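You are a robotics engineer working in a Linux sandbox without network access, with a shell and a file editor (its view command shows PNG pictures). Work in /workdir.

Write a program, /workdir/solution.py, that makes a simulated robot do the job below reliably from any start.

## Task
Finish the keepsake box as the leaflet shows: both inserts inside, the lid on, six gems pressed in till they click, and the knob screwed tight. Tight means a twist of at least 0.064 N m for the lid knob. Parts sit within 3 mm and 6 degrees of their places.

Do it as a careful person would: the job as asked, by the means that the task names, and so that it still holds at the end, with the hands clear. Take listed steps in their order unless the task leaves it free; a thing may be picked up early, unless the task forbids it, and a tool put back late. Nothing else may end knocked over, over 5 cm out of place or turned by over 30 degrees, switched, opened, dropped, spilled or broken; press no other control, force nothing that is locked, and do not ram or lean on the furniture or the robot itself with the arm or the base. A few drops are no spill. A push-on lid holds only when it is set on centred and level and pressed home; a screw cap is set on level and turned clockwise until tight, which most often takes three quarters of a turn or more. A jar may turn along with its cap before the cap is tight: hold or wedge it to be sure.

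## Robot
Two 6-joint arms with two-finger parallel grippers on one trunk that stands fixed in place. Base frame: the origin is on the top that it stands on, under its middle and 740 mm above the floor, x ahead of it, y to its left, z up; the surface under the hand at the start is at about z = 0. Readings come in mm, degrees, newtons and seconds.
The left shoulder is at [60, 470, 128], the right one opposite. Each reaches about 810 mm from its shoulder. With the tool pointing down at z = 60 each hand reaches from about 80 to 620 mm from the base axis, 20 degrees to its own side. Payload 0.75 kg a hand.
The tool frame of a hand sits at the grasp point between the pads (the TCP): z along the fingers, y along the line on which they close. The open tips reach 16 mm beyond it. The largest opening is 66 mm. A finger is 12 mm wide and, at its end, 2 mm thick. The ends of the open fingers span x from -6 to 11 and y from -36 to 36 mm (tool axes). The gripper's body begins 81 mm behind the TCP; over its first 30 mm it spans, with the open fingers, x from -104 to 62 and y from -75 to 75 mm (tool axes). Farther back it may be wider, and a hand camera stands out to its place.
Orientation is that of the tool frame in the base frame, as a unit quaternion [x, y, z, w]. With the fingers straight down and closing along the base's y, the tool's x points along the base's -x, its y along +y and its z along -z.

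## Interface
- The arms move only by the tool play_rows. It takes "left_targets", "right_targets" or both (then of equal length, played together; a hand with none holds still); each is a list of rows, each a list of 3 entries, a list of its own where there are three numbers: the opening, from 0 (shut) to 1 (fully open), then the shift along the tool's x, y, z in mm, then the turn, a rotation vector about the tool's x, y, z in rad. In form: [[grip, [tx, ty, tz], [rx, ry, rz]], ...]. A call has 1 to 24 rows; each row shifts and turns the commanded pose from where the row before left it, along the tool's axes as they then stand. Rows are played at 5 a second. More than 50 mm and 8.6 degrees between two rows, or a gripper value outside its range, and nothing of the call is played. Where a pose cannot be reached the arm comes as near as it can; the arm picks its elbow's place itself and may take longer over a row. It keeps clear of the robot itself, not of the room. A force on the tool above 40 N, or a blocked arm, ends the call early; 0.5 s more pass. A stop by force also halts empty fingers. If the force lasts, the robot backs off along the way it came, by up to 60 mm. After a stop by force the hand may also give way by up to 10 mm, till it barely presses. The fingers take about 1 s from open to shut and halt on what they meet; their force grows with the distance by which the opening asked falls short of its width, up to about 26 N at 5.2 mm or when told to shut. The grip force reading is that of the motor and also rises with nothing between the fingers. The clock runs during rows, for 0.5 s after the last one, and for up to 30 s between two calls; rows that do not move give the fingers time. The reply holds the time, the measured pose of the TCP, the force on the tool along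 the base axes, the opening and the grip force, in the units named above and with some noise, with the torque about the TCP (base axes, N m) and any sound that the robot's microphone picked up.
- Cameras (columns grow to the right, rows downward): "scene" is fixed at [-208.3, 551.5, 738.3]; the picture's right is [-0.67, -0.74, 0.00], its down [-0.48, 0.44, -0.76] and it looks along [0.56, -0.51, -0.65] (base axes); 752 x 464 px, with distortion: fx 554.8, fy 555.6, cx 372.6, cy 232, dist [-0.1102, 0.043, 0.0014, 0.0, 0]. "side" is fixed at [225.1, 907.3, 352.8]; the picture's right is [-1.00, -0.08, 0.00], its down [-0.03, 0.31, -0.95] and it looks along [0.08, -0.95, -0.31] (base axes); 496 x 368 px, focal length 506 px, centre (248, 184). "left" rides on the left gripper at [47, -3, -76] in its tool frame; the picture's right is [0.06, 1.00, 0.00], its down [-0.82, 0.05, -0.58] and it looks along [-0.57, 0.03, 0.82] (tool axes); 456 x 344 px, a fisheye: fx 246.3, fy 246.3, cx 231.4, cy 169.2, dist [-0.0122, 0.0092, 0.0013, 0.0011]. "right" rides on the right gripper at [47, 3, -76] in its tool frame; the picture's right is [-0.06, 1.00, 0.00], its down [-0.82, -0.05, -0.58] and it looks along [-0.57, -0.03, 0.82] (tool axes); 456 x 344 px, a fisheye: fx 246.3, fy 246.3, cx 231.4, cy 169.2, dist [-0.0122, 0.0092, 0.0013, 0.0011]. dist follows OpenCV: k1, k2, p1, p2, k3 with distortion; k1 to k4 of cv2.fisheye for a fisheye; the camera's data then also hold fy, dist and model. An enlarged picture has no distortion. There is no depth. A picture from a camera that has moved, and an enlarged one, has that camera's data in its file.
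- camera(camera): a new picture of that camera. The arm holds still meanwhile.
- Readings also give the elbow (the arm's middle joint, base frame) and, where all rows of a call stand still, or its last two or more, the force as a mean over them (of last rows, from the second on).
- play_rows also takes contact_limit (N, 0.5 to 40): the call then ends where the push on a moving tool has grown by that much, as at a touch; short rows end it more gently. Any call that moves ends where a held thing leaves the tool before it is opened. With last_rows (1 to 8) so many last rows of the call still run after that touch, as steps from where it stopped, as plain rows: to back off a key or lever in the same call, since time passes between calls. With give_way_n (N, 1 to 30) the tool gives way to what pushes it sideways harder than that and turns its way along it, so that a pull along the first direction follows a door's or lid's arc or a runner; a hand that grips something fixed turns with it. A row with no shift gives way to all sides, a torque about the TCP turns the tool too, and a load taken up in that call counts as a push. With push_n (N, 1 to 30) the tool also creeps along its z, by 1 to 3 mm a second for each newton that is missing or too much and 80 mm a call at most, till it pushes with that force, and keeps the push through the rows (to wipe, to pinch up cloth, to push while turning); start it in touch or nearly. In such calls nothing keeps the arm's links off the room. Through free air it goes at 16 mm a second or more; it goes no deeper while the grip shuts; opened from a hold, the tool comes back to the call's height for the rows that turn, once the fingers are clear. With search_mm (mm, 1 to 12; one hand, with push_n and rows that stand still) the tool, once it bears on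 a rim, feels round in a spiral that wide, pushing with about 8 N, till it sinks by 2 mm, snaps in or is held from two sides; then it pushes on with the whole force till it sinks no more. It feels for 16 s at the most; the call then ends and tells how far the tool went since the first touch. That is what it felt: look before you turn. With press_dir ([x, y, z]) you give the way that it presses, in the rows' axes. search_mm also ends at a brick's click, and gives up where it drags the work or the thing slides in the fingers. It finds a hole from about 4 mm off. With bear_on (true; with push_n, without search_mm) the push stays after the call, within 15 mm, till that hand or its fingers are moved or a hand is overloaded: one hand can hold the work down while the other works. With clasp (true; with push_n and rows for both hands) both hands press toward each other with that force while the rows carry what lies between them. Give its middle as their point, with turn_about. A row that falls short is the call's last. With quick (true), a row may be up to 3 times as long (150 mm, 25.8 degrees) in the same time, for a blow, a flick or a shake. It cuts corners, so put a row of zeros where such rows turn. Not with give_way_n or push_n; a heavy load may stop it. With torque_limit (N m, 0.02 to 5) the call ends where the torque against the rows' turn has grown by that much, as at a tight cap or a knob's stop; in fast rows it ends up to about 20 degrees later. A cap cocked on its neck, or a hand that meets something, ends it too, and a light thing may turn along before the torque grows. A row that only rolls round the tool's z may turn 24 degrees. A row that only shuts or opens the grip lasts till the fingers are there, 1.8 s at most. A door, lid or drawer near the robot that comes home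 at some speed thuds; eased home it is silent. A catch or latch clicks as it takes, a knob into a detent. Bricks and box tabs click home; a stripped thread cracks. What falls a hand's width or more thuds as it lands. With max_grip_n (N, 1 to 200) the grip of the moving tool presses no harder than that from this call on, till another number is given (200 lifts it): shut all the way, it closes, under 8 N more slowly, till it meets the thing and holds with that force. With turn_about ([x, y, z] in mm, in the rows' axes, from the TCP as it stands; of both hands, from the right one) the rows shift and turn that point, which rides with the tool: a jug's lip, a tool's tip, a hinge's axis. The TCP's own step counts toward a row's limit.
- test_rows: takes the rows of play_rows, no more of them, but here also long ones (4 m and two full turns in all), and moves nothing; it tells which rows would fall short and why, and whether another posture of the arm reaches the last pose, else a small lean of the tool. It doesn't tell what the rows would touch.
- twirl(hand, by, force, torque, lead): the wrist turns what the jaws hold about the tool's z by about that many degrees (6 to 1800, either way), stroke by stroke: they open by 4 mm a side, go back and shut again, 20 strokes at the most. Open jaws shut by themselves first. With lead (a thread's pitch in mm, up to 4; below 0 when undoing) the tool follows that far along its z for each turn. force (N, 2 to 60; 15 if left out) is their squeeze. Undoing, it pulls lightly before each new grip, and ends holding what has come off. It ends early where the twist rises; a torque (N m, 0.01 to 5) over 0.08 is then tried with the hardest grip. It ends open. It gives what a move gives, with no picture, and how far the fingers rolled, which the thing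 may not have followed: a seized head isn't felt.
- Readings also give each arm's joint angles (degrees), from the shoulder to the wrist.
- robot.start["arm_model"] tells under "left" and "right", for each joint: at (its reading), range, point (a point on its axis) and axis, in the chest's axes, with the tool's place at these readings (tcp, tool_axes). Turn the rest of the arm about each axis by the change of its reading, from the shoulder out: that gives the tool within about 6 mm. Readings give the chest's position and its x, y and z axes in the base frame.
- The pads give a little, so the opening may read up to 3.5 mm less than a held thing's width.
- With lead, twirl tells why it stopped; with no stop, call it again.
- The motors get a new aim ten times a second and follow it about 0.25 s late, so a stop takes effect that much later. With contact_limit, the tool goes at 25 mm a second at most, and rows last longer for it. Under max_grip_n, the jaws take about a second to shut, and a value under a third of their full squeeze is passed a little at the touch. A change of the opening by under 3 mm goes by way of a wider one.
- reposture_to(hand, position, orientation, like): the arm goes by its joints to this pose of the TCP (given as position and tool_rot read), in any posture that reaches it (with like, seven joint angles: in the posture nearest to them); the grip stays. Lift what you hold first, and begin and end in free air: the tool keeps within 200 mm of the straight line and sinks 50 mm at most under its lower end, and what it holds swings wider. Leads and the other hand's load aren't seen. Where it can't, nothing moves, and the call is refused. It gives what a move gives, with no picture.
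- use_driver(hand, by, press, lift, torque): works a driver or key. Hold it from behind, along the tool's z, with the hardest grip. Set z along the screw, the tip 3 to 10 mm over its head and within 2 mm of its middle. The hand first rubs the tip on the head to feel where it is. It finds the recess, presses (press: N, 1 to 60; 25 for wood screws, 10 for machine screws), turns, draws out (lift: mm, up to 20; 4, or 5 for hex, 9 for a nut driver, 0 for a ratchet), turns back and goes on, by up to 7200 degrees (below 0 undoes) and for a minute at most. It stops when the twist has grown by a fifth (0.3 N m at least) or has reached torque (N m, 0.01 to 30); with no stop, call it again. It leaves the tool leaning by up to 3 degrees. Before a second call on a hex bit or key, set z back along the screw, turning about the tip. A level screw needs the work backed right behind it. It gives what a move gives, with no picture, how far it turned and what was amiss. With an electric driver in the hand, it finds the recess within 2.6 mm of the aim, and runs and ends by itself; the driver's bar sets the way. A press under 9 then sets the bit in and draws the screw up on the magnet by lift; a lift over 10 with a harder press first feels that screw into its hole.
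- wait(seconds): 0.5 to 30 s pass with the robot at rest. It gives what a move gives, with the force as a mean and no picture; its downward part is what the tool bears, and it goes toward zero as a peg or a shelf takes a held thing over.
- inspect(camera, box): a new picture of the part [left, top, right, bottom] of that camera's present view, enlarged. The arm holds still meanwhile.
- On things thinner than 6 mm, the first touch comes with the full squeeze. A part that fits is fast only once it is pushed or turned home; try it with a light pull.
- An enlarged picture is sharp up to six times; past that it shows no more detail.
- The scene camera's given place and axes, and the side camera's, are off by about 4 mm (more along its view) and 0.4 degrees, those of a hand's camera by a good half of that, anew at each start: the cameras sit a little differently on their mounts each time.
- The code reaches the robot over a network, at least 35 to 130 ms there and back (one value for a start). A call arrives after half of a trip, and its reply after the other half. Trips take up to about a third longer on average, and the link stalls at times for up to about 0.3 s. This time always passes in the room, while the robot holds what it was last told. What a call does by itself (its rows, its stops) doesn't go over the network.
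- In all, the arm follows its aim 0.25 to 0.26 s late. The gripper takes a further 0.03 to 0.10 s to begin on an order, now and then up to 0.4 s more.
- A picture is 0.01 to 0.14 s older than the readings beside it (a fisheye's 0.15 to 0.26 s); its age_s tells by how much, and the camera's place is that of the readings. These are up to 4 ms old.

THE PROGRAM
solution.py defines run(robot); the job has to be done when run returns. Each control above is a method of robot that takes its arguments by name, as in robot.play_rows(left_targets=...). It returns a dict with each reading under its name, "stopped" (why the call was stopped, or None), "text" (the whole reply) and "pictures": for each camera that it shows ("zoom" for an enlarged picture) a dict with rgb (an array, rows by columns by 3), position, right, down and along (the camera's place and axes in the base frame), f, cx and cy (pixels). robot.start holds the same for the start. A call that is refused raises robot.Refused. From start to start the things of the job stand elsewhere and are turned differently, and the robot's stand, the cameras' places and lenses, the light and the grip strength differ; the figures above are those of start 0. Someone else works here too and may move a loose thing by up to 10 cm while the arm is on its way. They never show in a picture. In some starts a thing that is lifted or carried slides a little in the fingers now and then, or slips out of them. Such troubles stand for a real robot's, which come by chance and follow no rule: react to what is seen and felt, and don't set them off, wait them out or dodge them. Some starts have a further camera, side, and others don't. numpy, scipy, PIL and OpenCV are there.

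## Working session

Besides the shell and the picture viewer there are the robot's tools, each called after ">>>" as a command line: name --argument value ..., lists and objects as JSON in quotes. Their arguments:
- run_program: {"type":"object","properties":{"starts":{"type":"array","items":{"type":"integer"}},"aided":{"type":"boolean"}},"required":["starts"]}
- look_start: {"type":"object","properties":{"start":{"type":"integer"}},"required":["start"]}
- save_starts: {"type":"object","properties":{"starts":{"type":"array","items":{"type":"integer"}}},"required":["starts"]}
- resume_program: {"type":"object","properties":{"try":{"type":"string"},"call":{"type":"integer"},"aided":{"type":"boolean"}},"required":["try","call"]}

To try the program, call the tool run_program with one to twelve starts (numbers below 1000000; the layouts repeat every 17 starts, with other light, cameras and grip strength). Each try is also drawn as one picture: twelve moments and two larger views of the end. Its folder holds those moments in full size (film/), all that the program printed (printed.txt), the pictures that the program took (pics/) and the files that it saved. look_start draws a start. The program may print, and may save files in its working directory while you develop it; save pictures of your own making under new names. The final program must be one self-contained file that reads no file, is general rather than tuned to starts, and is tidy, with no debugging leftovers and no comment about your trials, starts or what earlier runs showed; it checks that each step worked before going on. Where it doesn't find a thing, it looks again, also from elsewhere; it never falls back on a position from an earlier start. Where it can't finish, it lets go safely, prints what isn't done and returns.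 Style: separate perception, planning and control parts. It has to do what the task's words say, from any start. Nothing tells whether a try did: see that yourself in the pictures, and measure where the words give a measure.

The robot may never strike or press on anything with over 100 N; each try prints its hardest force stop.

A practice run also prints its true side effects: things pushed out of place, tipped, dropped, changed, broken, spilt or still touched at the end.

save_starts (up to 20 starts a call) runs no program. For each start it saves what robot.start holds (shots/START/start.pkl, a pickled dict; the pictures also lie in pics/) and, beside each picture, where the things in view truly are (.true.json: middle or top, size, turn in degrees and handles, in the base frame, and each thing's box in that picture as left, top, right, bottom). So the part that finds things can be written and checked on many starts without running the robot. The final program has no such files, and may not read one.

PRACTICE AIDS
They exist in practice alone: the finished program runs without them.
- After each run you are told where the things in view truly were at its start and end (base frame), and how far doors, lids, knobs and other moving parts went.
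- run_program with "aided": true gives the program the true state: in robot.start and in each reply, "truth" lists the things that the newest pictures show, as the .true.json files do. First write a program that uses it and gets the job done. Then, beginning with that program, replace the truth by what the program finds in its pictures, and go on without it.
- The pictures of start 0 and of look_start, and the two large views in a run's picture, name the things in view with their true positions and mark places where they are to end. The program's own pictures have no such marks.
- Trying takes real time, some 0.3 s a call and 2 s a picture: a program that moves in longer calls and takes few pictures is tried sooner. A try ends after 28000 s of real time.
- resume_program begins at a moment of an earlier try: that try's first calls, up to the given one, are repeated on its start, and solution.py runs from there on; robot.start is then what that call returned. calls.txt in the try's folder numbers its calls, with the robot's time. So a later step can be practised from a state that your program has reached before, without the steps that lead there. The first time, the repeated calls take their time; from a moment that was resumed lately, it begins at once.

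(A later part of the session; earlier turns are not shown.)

View /workdir/runs/017_start17/film.png

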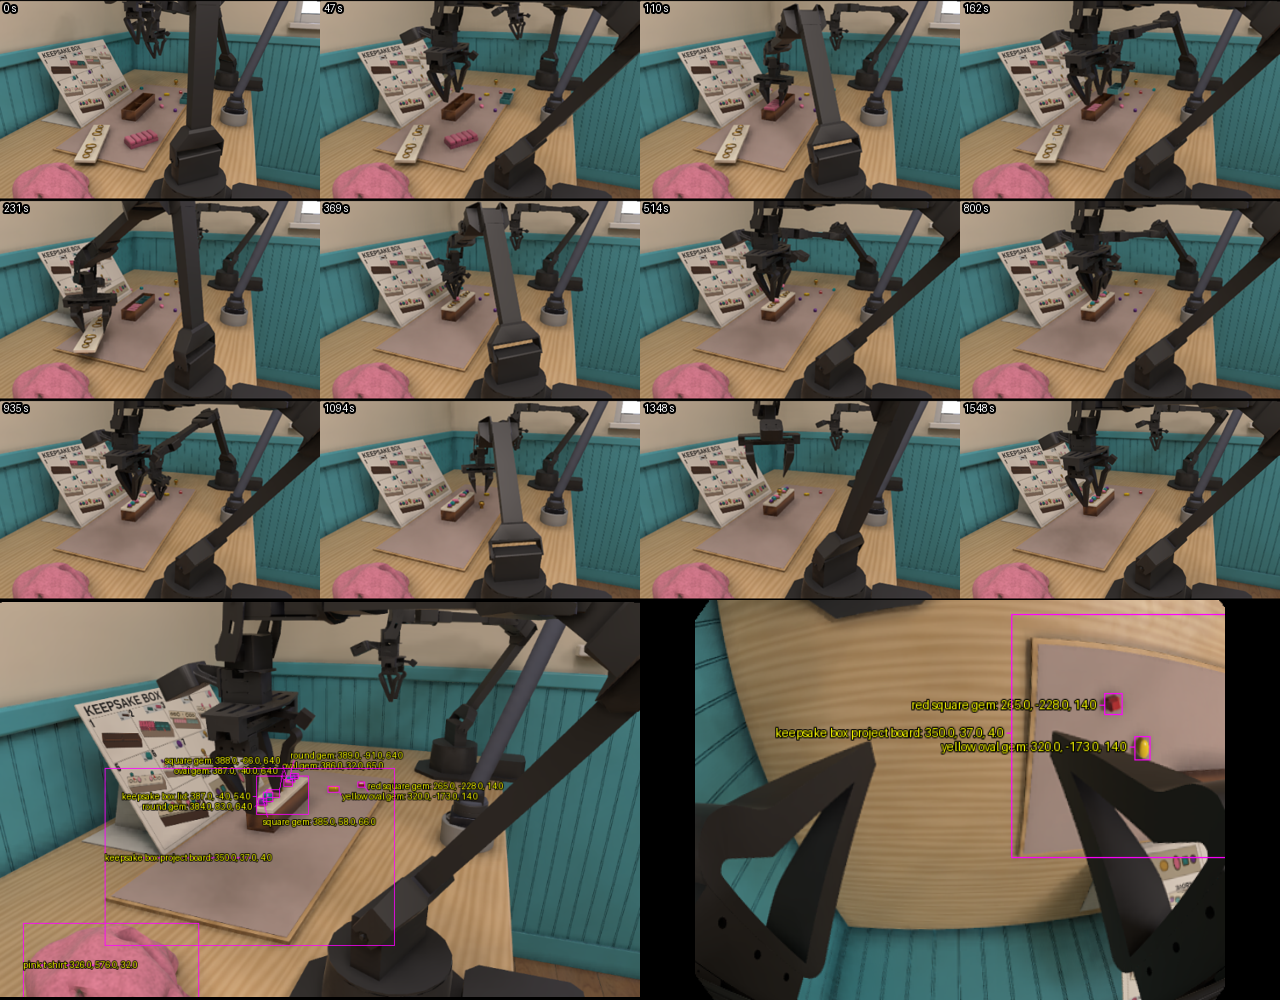

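```bash
cd /workdir; cut -c1-150 runs/017_start17/notes.txt | awk '$1>246' | grep -v -e ' found ' -e ' fit ' -e ' roll ' -e poised -e ' hold ' -e ' side ' -e examine| head -90; grep ' roll ' runs/017_start17/notes.txt | awk '{printf "%s:%s:%s%s ", $1,$3,$4,($5=="True"?"S":"")}' | cut -c1-1500
```

```text
255 lowered -1.92 [-0.71 -0.1  -1.92 -0.51  0.47 -0.14]
256 gripped 14.50 16.00
265 set down 2.66
272 lies [282.89  39.56  15.9 ] 0.19 30.11
272 PLAN the left square gem left 270 0 True 0.13 [372.73  99.55  60.6 ] 0.14
282 lowered -0.82 [-0.36  0.65 -0.82  0.57  0.4  -0.24]
283 gripped 14.50 16.00
292 entry 0.66 [-0.96 -0.56  0.66 -0.24 -0.   -0.07]
296 down [-0.72 -1.1  -2.18  0.17  0.39 -0.08]
297 pressed 6 [373.32  96.97  80.22]
298 pressed 12 [373.41  96.96  80.24]
300 in seat [-0.16 -0.59 -2.93 -0.43  0.51  0.14] 0
306 REPLY left snap None []
307 tip press [ 0.43 -1.48  0.09 -0.08 -0.08 -0.14] 1
315 lies [ 213.48 -289.99   12.78] 0.12 -3.51
315 PLAN the right square gem right 90 0 True 0.85 [372.71 -24.36  58.69] 1.00
324 lowered -1.23 [-1.46  0.08 -1.23 -0.11  0.38  0.18]
325 gripped 15.00 16.00
335 entry -1.47 [-0.36 -0.45 -1.47 -0.26 -0.05 -0.12]
339 down [ 0.47  0.42 -1.61 -0.58  0.11 -0.12]
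340 pressed 6 [371.55 -22.8   80.91]
341 pressed 12 [371.55 -22.8   80.81]
343 in seat [-0.06 -0.48 -1.08 -0.38  0.16  0.02] 0
349 REPLY right snap None []
350 tip press [ 1.13  0.29  0.47 -0.24  0.08 -0.2 ] 1
356 lies [233.63   4.71  11.81] 0.48 3.78
356 PLAN the left round gem left 285 0 True 0.18 [374.31 126.05  57.49] 1.32
367 lowered 2.89 [ 0.32 -0.61  2.89  0.25  0.21  0.23]
368 gripped 13.50 14.97
377 entry -1.53 [-0.03  0.56 -1.53 -0.25  0.22 -0.03]
378 down [ 0.09  1.34 -2.77  0.41  0.53 -0.02]
379 pressed 6 [374.01 122.75  80.38]
380 pressed 12 [374.11 122.85  80.3 ]
382 in seat [-0.78  0.63 -4.83  0.11  0.76  0.05] 0
388 REPLY left snap None []
389 tip press [ 0.96 -1.8   0.26 -0.16 -0.16  0.02] 1
396 lies [ 334.55 -104.98   13.45] 0.20 0.05
396 PLAN the right round gem right 45 0 True 0.13 [373.8  -49.19  60.65] 0.14
403 lowered -0.13 [ 0.03  0.66 -0.13  0.3   0.51  0.66]
404 gripped 13.50 15.00
417 entry -0.71 [-0.28  0.6  -0.71  0.04 -0.04  0.28]
419 down [-0.86 -0.16 -2.65 -0.62  0.44  0.19]
420 pressed 6 [372.45 -46.2   80.83]
421 pressed 12 [372.55 -46.1   80.73]
423 in seat [-0.32  0.23 -3.52  0.07  0.59  0.27] 0
431 REPLY right snap None []
431 pressed 6 [373.93 -43.28  89.94]
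432 tip press [ 0.53  0.56  0.44  0.24 -0.08 -0.02] 1
439 lies [ 335.48 -395.47   14.13] 0.06 2.02
439 PLAN the knob right 15 -3 False 5.47 [295.41 -15.8    8.  ] 0.00
449 lowered 0.03 [ 0.97  0.03  0.03  0.01 -0.18 -0.02]
450 gripped 22.10 23.55
457 set down 4.74
465 lies [298.59 -16.77  24.45] 0.15 1.04
465 PLAN the knob left 300 0 True 0.17 [373.61  39.1   60.96] 0.27
473 lowered -0.38 [ 0.3  -0.38 -0.38  0.45 -0.81 -0.37]
474 gripped 22.10 23.55
485 entry -2.98 [-0.27  0.05 -2.98  0.29  0.15 -0.12]
486 down 3.44
494 stroke 165.40 False [373.69  39.42  92.48] 22.30
508 stroke 485.32 False [375.21  39.4   88.98] 22.60
522 stroke 805.14 False [374.73  39.88  86.54] 22.60
537 stroke 1124.53 False [375.36  40.69  84.91] 19.70
540 REPLY left snap None []
551 stroke 1444.56 False [376.36  42.22  90.15] 0.00
565 stroke 1764.51 False [375.07  42.81  87.99] 0.00
579 stroke 2084.39 False [375.71  43.47  82.76] 0.00
580 REPLY left pop, pop None []
581 SETBACK the knob doesn't get tight
605 work 0.57 0.40 [391.78  -3.65  42.16] 90.85
605 SETBACK no loose knob is in sight
629 work 0.76 0.62 [392.47  -6.59  42.22] 91.07
629 SETBACK no loose knob is in sight
652 work 0.78 0.55 [390.25  -4.96  42.72] 91.18
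652 SETBACK no loose knob is in sight
676 work 0.78 0.58 [392.13  -3.88  42.12] 90.98
676 SETBACK no loose knob is in sight
489:4.00:0.12 490:43.91:0.16 491:84.25:0.16 492:123.93:0.13 493:159.73:0.15 499:-150.68:0.15 500:-110.36:0.16 501:-70.22:0.16 502:-30.47:0.13 503:9.85:0.18 504:49.77:0.15 505:89.90:0.08 506:129.73:0.17 507:159.79:0.17 513:-150.52:0.15 514:-110.31:0.12 515:-70.34:0.12 516:-30.18:0.12 517:9.89:0.12 518:49.66:0.14 519:89.87:0.14 520:129.64:0.11 521:159.84:0.11 527:-150.22:0.14 528:-110.61:0.11 529:-70.20:0.17 530:-30.09:0.12 531:9.71:0.17 532:49.84:0.15 533:89.89:0.16 534:129.36:0.31 535:140.02:0.22 536:159.90:0.17 542:-150.31:0.12 543:-109.96:0.12 544:-70.19:0.11 545:-30.18:0.12 546:9.78:0.12 547:49.94:0.15 548:90.07:0.16 549:129.71:0.17 550:160.02:0.17 556:-150.10:0.14 557:-110.33:0.15 558:-70.03:0.12 559:-30.08:0.16 560:9.93:0.18 561:50.03:0.18 562:90.14:0.21 563:130.05:0.13 564:160.23:0.16 570:-149.87:0.12 571:-110.16:0.14 572:-69.92:0.10 573:-29.91:0.17 574:10.27:0.12 575:50.50:0.08 576:90.00:0.13 577:130.38:0.12 578:160.01:0.11 
```

```bash
cd /workdir; ls; wc -l src/*
```

```text
__pycache__
dev.py
e1.py
e2.py
e3.py
e4.py
e5.py
e6.py
e7.py
e8.py
exp_head.py
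mk.sh
mkexp.sh
mkres.py
mont.py
pics
plot.py
r1.py
r2.py
r3.py
rec.py
runs
shots
solution.py
src
start0
t1.py
t10.py
t11.py
t12.py
t13.py
t14.py
t15.py
t16.py
t17.py
t18.py
t19.py
t2.py
t20.py
t21.py
t22.py
t23.py
t24.py
t25.py
t26.py
t27.py
t28.py
t29.py
t3.py
t30.py
t31.py
t32.py
t33.py
t34.py
t35.py
t36.py
t37.py
t38.py
t4.py
t5.py
t6.py
t7.py
t8.py
t9.py
v
   66 src/a_geom.py
   91 src/b_kin.py
  229 src/d_view.py
  232 src/e_parts.py
   71 src/f_calib.py
  102 src/g_find.py
  162 src/h_scene.py
  287 src/k_plan.py
  179 src/m_arm.py
  315 src/p_job.py
 1734 total
```

```bash
cd /workdir; cat src/p_job.py
```

```text
# ======================================================================================
# Control: looking, carrying and fitting
# ======================================================================================

FAR_LOOK, NEAR_LOOK = [4, 4, 2, 0.5, 0.5, 1], [1.5, 1.5, 1.5, 0.5, 0.5, 0.5]
KNOB_GRIP, KNOB_BEARING, KNOB_TWIST, KNOB_STROKE = 16.0, 7.0, 0.11, 160.0


def refit(thing, views, spread, screens=(), axes=np.eye(3), least=0.3):
    """Updates a thing's pose from new views; it is a setback if the thing isn't there."""
    fit = fit_outline(views, thing.shape, thing.place, spread, screens, axes)
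    note("fit", thing.kind.name, fit.support, fit.weakest, fit.count, d6(fit.place, thing.place))
    if fit.support < least:
        raise Setback(f"the {thing.kind.name} isn't where it was")
    thing.place = fit.place
    return fit


class Worker:
    """Both arms and what they can do. One works at a time while the other is parked."""

    def __init__(self, robot):
        self.arms = [Arm(robot, "left"), Arm(robot, "right")]
        self.scene, self.surveys = Scene(), 0

    def park(self, arm):
        if not arm.parked:
            arm.move(*route(arm, park_pose(arm.side), self.scene.screens()))
            arm.parked = True

    def go(self, arm, tool, opening=None):
        self.park(self.arms[arm is self.arms[0]])
        arm.parked = False
        if opening is not None:
            arm.opening = opening
        arm.move(*route(arm, tool, self.scene.screens(arm.load and arm.load.part)))

    def survey(self):
        """Looks over the whole table with both hands and finds everything anew."""
        views, self.surveys = [], self.surveys + 1
        for arm in self.arms:
            own = []
            for tool in survey_poses(arm.side, self.surveys - 1):
                if strain(arm, shift(0, 0, -35) @ tool) is not None:
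                    self.go(arm, tool, FULL_OPENING)
                    own.append(arm.look())
            if self.scene.work is None:
                calibrate_mount(arm.model, own)
            views += own
        self.scene.take_in(views)

    def examine(self, part):
        """Finds how a loose part lies: from above and, as a small one may be upside down, from the side."""
        screens = self.scene.screens(part) + self.scene.ground()[1:]
        arm, tool = top_vantage(self.arms, part, screens)
        self.go(arm, tool, FULL_OPENING)
        fits = self.scene.guesses(part, arm.look(part.points, 18))
        scores, sides = np.array([fit.support for fit in fits]), []
        note("examine", part.kind.name, arm.side, scores, np.array([tilt_of(fit.place) for fit in fits]))
        if scores.max() < 0.3:
            raise Setback(f"what was taken for the {part.kind.name} is something else")
        scores[0] += 0.03
        while len(fits) > 1 and len(sides) < 3 and np.diff(np.sort(scores))[-1] < (0.15 if sides else 0.3):
            part.place = fits[np.argmax(scores)].place
            vantage = side_vantage(self.arms, part, screens, sides)
            if vantage is None:
                break
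            self.go(*vantage, FULL_OPENING)
            sides.append(vantage[0].look(part.points, 14))
            scores += [side_support(part.kind, fit, sides[-1], screens) for fit in fits]
            note("side", vantage[0].side, scores)
        part.place = fits[np.argmax(scores)].place
        note("lies", part.middle, tilt_of(part.place), yaw_of(part.place))

    def pick(self, part, arm, grasp):
        """Takes a part, checks the fingers' opening, lifts it and sees how it sits in them."""
        doubt = leeway(part.place)
        self.go(arm, raised(arm.model, part.place @ grasp.hold, (part.place @ grasp.hold)[2, 3] + 45), grasp.opening)
        views = [arm.look(part.points, 12)]
        refit(part, views, [4, 4, 2, doubt, doubt, 3])
        arm.poise(part.place @ grasp.hold, 20, 2.0)
        views.append(arm.look(part.points, 6))
        refit(part, views, [1.5, 1.5, 2, doubt, doubt, 2])
        arm.poise(part.place @ grasp.hold, 20, 1.1)
        left = arm.lower(part.place @ grasp.hold)
        note("lowered", left, d6(arm.tool, part.place @ grasp.hold))
        origin = arm.tool
        arm.grip(0, max_grip_n=200)
        note("gripped", arm.width, grasp.width)
        if not -4.5 < arm.width - grasp.width < 3:
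            arm.grip(grasp.opening)
            raise Setback(f"the fingers missed the {part.kind.name}")
        arm.load = Load(part, grasp, inverse(part.place) @ origin, origin, arm.width)
        arm.rise(40)
        self.see_hold(arm, arm.look(part.points, 8))

    def see_hold(self, arm, view):
        """Sees how the load sits in the fingers, in which it may have slid or swung."""
        load = arm.load
        refit(load.part, [view], [2, 1, 1.5, 1, 3, 1.5], axes=arm.tool)
        load.hold = inverse(load.part.place) @ arm.tool
        note("hold", d6(inverse(load.hold), inverse(load.grasp.hold)), arm.width)

    def set_down(self, arm, tool):
        """Lowers the load till it stands, with the tool at about this pose, and lets go."""
        self.go(arm, raised(arm.model, tool, tool[2, 3] + 30))
        arm.poise(tool, 18, 3.0)
        left = arm.lower(shift(0, 0, -3) @ tool)
        note("set down", left)
        arm.grip(arm.load.grasp.opening)
        arm.rise(45)

    def recover(self):
        """After a setback: a load goes back to where it came from, and the hands rise clear."""
        for arm in self.arms:
            if not arm.parked:
                arm.rise(max(100 - arm.tool[2, 3], 5))
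                if arm.load:
                    self.set_down(arm, arm.load.origin)

    def install(self, step):
        """Fetches a part, by stopovers if it lies badly or far off, and fits it."""
        scene = self.scene
        parts = [part for part in scene.loose if part.kind is step.kind]
        if not parts:
            raise Setback(f"no loose {step.kind.name} is in sight")
        seat = scene.work.place @ step.seat
        part = sorted(parts, key=lambda part: np.linalg.norm((part.place - seat)[:2, 3]))[0]
        for _ in range(5):
            self.examine(part)
            situation = self.arms, part, step, scene, scene.screens(part)
            plan = plan_fitting(*situation) or plan_shifting(*situation)
            if plan is None:
                raise Setback(f"no hand can take the {part.kind.name} where it lies")
            note("PLAN", step.label, plan.arm.side, plan.grasp.yaw, plan.grasp.lean, plan.final, plan.cost, plan.place[:3, 3], tilt_of(plan.place))
            self.pick(part, plan.arm, plan.grasp)
            if plan.final:
                return self.fit(plan.arm, step, inverse(scene.work.place) @ plan.place)
            self.set_down(plan.arm, plan.place @ plan.arm.load.hold)
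        raise Setback(f"the {part.kind.name} won't lie so that it can be fitted")

    def fit(self, arm, step, seat):
        part = arm.load.part
        if not part.kind.small:
            self.fit_large(arm, step, seat)
        elif part.kind.name == "knob":
            self.fit_knob(arm, step, seat)
        else:
            self.fit_gem(arm, step, seat)
        self.scene.loose.remove(part)
        self.scene.add(step)

    def entry(self, arm, step, seat, sunk=0.0):
        """The tool's pose at which its load has gone so far into its seat."""
        return self.scene.work.place @ shift(0, 0, step.entry - sunk) @ seat @ arm.load.hold

    def see_work(self, arm, seat, views, spread):
        """Adds a view past the load to the others and updates the work's pose from them."""
        part, work = arm.load.part, self.scene.work
        around = apply(work.place @ shift(*seat[:3, 3]), [(x, y, 0) for x in (-42, 42) for y in (-30, 30)])
        view = arm.look(np.vstack([around, part.points]) if part.kind.small else np.vstack([work.points, part.points]))
        self.see_hold(arm, view)
        view.screens.append(part.screen)
        return refit(work, views + [view], spread, self.scene.fitted_screens()), view

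    def align(self, arm, step, seat):
        """Brings the load over its seat, looks at both, and lowers it till the two just meet."""
        part, work, views = arm.load.part, self.scene.work, []
        self.scene.level_work()
        goal = self.entry(arm, step, seat)
        if part.kind.small:
            self.go(arm, shift(0, 0, 30) @ goal)
            self.see_work(arm, seat, [], FAR_LOOK)
        else:
            self.go(arm, aside(arm, goal, work))
            fit, view = self.see_work(arm, seat, [], FAR_LOOK)
            if fit.weakest < 0.25:
                raise Setback("the box isn't where it was")
            views.append(view)
            arm.move(shift(0, 0, 20) @ self.entry(arm, step, seat))
        arm.poise(self.entry(arm, step, seat), 16, 1.5)
        self.see_work(arm, seat, views, NEAR_LOOK)
        arm.poise(self.entry(arm, step, seat), 16, 0.7)
        left = arm.lower(self.entry(arm, step, seat))
        note("entry", left, d6(arm.tool, self.entry(arm, step, seat)))

    def fit_large(self, arm, step, seat):
        """An insert goes in as far as the fingers allow and slides home; the lid is pressed home."""
        part, lid = arm.load.part, step.kind.name == "lid"
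        self.align(arm, step, seat)
        depth = LID_PLUG if lid else part.kind.tips - 1
        home = self.entry(arm, step, seat, depth)
        left = arm.lower(shift(0, 0, -3 * lid) @ home) - 3 * lid
        note("down", left, d6(arm.tool, home))
        if left > depth / 2:
            arm.feel_in(10)
            note("felt", d6(arm.tool, home))
        if lid:
            arm.press([10, 20])
        if (arm.tool - home)[2, 3] > 0.6 * depth:
            raise Setback(f"the {part.kind.name} doesn't go in")
        arm.grip(arm.width + 8)
        arm.rise(40)
        self.check_large(arm, step)

    def check_large(self, arm, step):
        """Sees from above and from the side that an insert or the lid sits in its place."""
        scene = self.scene
        part = Thing(step.kind, scene.work.place @ step.seat)
        views = []
        for lean, away, height in ((0, 20, 170), (-25, 150, 140)):
            across = [yaw_of(part.place) + side + extra for side in (-90, 90) for extra in (-20, 0, 20)]
            for _, _, tool in vantages([arm], part, scene.screens(), lean, away, height, across)[:1]:
                self.go(arm, tool, FULL_OPENING)
                views.append(arm.look(scene.work.points))
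        error = scene.seat_error(step, views)
        note("check", len(views), error)

    def fit_gem(self, arm, step, seat):
        """Presses a gem into its bezel till it clicks: in the fingers if they allow it, else with their tips."""
        part, clicks = arm.load.part, arm.clicks
        self.align(arm, step, seat)
        arm.lower(self.entry(arm, step, seat, 7))
        note("down", d6(arm.tool, self.entry(arm, step, seat, 3.75)))
        arm.press([6, 12], lambda: arm.clicks > clicks)
        self.see_work(arm, seat, [], NEAR_LOOK)
        note("in seat", d6(part.place, self.scene.work.place @ seat), arm.clicks - clicks)
        attitude = pose(arm.tool[:3, :3])
        arm.grip(arm.width + 7)
        arm.rise(25)
        if arm.clicks == clicks:
            part.place = self.scene.work.place @ seat
            touch = shift(*apply(part.place, (0, 0, part.kind.high[2]))) @ attitude @ inverse(TIPS)
            arm.grip(3)
            arm.poise(touch, 14, 1.2)
            arm.lower(shift(0, 0, -3) @ touch)
            arm.press([6, 12, 20, 28], lambda: arm.clicks > clicks)
            note("tip press", d6(arm.tool, touch), arm.clicks - clicks)
            arm.rise(30)
        if arm.clicks == clicks:
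            print(f"No click was heard from {step.label}.")

    def fit_knob(self, arm, step, seat):
        """Sets the knob on its stud and screws it down, bearing on it so that the lid stays put."""
        self.align(arm, step, seat)
        left = arm.lower(self.entry(arm, step, seat, 8))
        note("down", left)
        if left > 5:
            arm.feel_in(8)
            note("felt", d6(arm.tool, self.entry(arm, step, seat, 8)))
        opening, turned, tight = arm.width + 10, 0.0, False
        arm.grip(0, max_grip_n=KNOB_GRIP)
        while not tight and turned < 1800:
            if arm.aim[5] > KNOB_STROKE - 40:
                arm.grip(opening)
                arm.glide(arm.ROLL * (-KNOB_STROKE - arm.aim[5]), 18)
                arm.grip(0)
            start = arm.q[5]
            tight = self.stroke(arm)
            turned += arm.q[5] - start
            note("stroke", turned, tight, arm.tool[:3, 3], arm.width)
        arm.grip(opening)
        arm.rise(50)
        if not tight:
            raise Setback("the knob doesn't get tight")

    def stroke(self, arm):
        """Turns the knob clockwise as far as the wrist goes; tells whether it got tight."""
        bearing, running, high = arm.bearing(KNOB_BEARING), None, 0
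        arm.glide(bearing, 3)
        while arm.aim[5] < KNOB_STROKE - 1 and high < 2:
            by = min(10 if running is None or high else 40, KNOB_STROKE - arm.aim[5])
            stopped = arm.glide(arm.ROLL * by, 3 + int(by / 12))
            running = arm.twist if running is None else running
            high = high + 1 if arm.twist - running > KNOB_TWIST else 0
            note("roll", arm.q[5], arm.twist, stopped)
        arm.glide(-bearing, 3)
        return high >= 2


# ======================================================================================
# The job
# ======================================================================================

ATTEMPTS = 5


def carry_out(worker, step):
    """Does one step, looking round anew and trying again after each setback; tells whether it is done."""
    for attempt in range(ATTEMPTS):
        try:
            if attempt or worker.scene.work is None:
                worker.recover()
                worker.survey()
            worker.install(step)
            return True
        except Setback as setback:
            print(f"Fitting {step.label}: {setback}.")
            note("SETBACK", setback)
    return False


def run(robot):
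    worker, undone = Worker(robot), list(STEPS)
    for step in STEPS:
        if carry_out(worker, step):
            undone.remove(step)
        elif not step.kind.small:
            break
    worker.recover()
    for arm in worker.arms:
        worker.park(arm)
    print("Not done: " + ", ".join(step.label for step in undone) + "." if undone else "The keepsake box is finished.")
```

```bash
cd /workdir; cat src/m_arm.py
```

```text
# ======================================================================================
# Control: one arm
# ======================================================================================

class Load:
    """A part in a hand. hold: the tool's pose in the part's frame; origin: where the tool picked it up."""

    def __init__(self, part, grasp, hold, origin, width):
        self.part, self.grasp, self.hold, self.origin, self.width = part, grasp, hold, origin, width


class Arm:
    """Moves one arm by joint angles. The motors' model makes the rows; the calibrated one places the tool."""

    SHAKE = np.array([0.4, 0.6, -0.6, 0.35, 0.35, 0.5])
    SHOULDER, ROLL = np.eye(6)[1], np.eye(6)[5]
    SHOULDER_LAG = 0.0016  # degrees for each mm of reach
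    YIELD = np.array([0, 0.216, 0.252, 0, 0, 0])  # degrees for each newton on a lever of 1 m

    def __init__(self, robot, side):
        self.robot, self.side = robot, side
        self.motors, self.model = Kinematics(robot.start, side), Kinematics(robot.start, side)
        self.lens = View(robot.start["pictures"][side])
        self.load, self.parked, self.settled, self.clicks = None, False, False, 0
        self.read(robot.start)
        self.aim, self.opening = self.q.copy(), FULL_OPENING

    def read(self, reply):
        side = self.side
        angles = self.motors.from_readings(reply[side + "_joint angles"])
        tool = pose(Rotation.from_quat(reply[side + "_tool_rot"]).as_matrix(), reply[side + "_position"])
        solved = self.motors.solve(tool, near=angles)
        self.q = solved if solved is not None and np.abs(solved - angles).max() < 1 else angles
        self.width = reply[side + "_grip_width"]
        self.twist = -np.dot(reply[side + "_moment"], tool[:3, 2])
        self.listen(reply)

    def listen(self, reply):
        self.clicks += any(sound in str(reply.get("heard")) for sound in ("snap", "click"))
        if reply.get("heard") or reply.get("stopped") or "out of reach" in reply.get("text", ""): note("REPLY", self.side, reply.get("heard"), reply.get("stopped"), [l for l in reply["text"].split("\n") if "reach" in l])

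    @property
    def tool(self):
        return self.model.tool(self.q)

    def play(self, path, **options):
        """Goes through a list of joint angles; tells whether it was stopped. A load that is lost is a setback."""
        poses = [self.motors.tool(q) for q in [self.aim, *path]]
        steps = [inverse(before) @ after for before, after in zip(poses, poses[1:])]
        rows = [[self.opening / FULL_OPENING, step[:3, 3].tolist(), difference(step, np.eye(4))[3:].tolist()]
                for step in steps]
        self.settled = False
        for first in range(0, len(rows), 24):
            reply = self.robot.play_rows(**{self.side + "_targets": rows[first:first + 24]}, **options)
            self.read(reply)
            stopped = bool(reply["stopped"]) or "out of reach" in reply["text"]
            self.aim = self.q.copy() if stopped else np.array(path[:first + 24][-1])
            self.check_load()
            if stopped:
                return True
        return False

    def check_load(self):
        if self.load:
            part = self.load.part
            part.place = self.tool @ inverse(self.load.hold)
            if self.width < self.load.width - 4:
                self.load = None
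                raise Setback(f"the {part.kind.name} slipped out of the fingers")

    def joints(self, tool):
        q = self.model.solve(tool)
        if q is None or self.model.room(q) < 0:
            raise Setback("a pose is out of reach")
        return q

    def move(self, *tools, pace=30.0):
        """Goes straight through these poses and comes to rest."""
        path = [self.aim]
        for tool in tools:
            path += self.model.line(path[-1], self.joints(tool), pace)
        if self.play(path[1:] + path[-1:] * 2):
            raise Setback("the hand was stopped on its way")

    def rise(self, height, pace=15.0):
        self.move(raised(self.model, self.model.tool(self.aim), self.tool[2, 3] + height), pace=pace)

    def settle(self, q):
        """Comes to these joint angles more closely than friction allows, by a shaking that dies away."""
        path = self.model.line(self.aim, q) if np.abs(q - self.aim).max() > 1.5 else []
        if self.play(path + [q + self.SHAKE * size * (-1) ** n for n, size in enumerate(np.linspace(3, 0, 11))] + [q, q]):
            raise Setback("the hand was stopped on its way")
        self.aim, self.settled = self.q.copy(), True

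    def poise(self, tool, height, tolerance):
        """Settles so that turning the shoulder alone takes the tool down, by about this height, to the pose."""
        q = self.joints(tool)
        goal = q + self.SHOULDER * height / self.model.jacobian(q, tool[:3, 3])[2, 1]
        for attempt in range(7):
            if self.settled and self.miss(tool) < tolerance * (1 + attempt / 7):
                break
            if attempt > 1:
                self.aim += (goal - self.q) * (attempt - 1) / attempt
            self.settle(goal)
        note("poised", attempt, self.miss(tool), d6(self.model.tool(self.landing(tool)), tool)[3:])

    def landing(self, tool):
        """The joint angles at which the shoulder alone brings the TCP to the height of the pose."""
        q = self.q.copy()
        for _ in range(3):
            here = self.model.tool(q)[:3, 3]
            q[1] += (tool[2, 3] - here[2]) / self.model.jacobian(q, here)[2, 1]
        return q

    def miss(self, tool):
        """By how much the hand would miss the pose if it were lowered from here; 3 degrees count as 1 mm."""
        error = difference(self.model.tool(self.landing(tool)), tool)
        return max(np.linalg.norm(error[:3]), np.degrees(np.linalg.norm(error[3:])) / 3)

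    def lower(self, tool):
        """Turns the shoulder till the TCP is as low as the pose or rests on something; returns the height left.

        Friction holds the other joints meanwhile. After a settling, the first part of the way takes up the lag.
        """
        for _ in range(4):
            height, change = (self.tool - tool)[2, 3], (self.landing(tool) - self.q)[1]
            if height < 0.7:
                break
            lagging = self.settled
            if lagging:
                change = 0.55 * change + self.SHOULDER_LAG * np.linalg.norm(tool[:2, 3] - self.model.shoulder[:2])
            stopped = self.glide(self.SHOULDER * change, 3 + int(height / 8))
            if stopped or not lagging and height > 3 and (self.tool - tool)[2, 3] > 0.6 * height:
                break
        return (self.tool - tool)[2, 3]

    def glide(self, change, rows, **options):
        """Changes the joints' aims evenly, and rests."""
        return self.play([self.aim + change * min(row / rows, 1) for row in range(1, rows + 3)], **options)

    def bearing(self, newtons):
        """By how much the joints' aims must lie beyond a thing to press straight down on it with this force."""
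        return self.YIELD * newtons * -np.degrees(self.model.jacobian(self.q, self.tool[:3, 3])[2]) / 1000

    def press(self, forces, enough=lambda: False):
        """Presses straight down with each force in turn, till it is enough, and eases off again."""
        start, bearing = self.aim.copy(), self.bearing(1.0)
        for newtons in forces:
            if enough():
                break
            if self.glide(start + bearing * newtons - self.aim, 3):
                return
            note("pressed", newtons, self.tool[:3, 3])
        if not np.array_equal(start, self.aim):
            self.glide(start - self.aim, 3)

    def feel_in(self, newtons):
        """Presses down and feels round in a spiral till the load sinks into place."""
        self.play([self.aim] * 10, push_n=newtons, search_mm=5, press_dir=(-self.tool[2, :3]).tolist())
        self.aim = self.q.copy()

    def grip(self, opening, **options):
        self.load, self.opening = None, float(np.clip(opening, 0, FULL_OPENING))
        self.play([self.aim] * 3, **options)

    def look(self, points=None, margin=10.0):
        """A picture from the hand: all of it, or enlarged round these points with a margin in mm."""
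        if points is None:
            reply = self.robot.camera(camera=self.side)
        else:
            self.lens.camera = self.tool @ self.model.mount
            pixels, pad = self.lens.pixels(points), margin * self.lens.scale(np.mean(points, axis=0))
            low = np.clip(pixels.min(axis=0) - pad, 0, self.lens.size - 40)
            box = np.r_[low, np.clip(pixels.max(axis=0) + pad, low + 40, self.lens.size)]
            reply = self.robot.inspect(camera=self.side, box=box.astype(int).tolist())
        self.listen(reply)
        return HandView(reply["pictures"][self.side if points is None else "zoom"], self.model, self.q, self.width)
```

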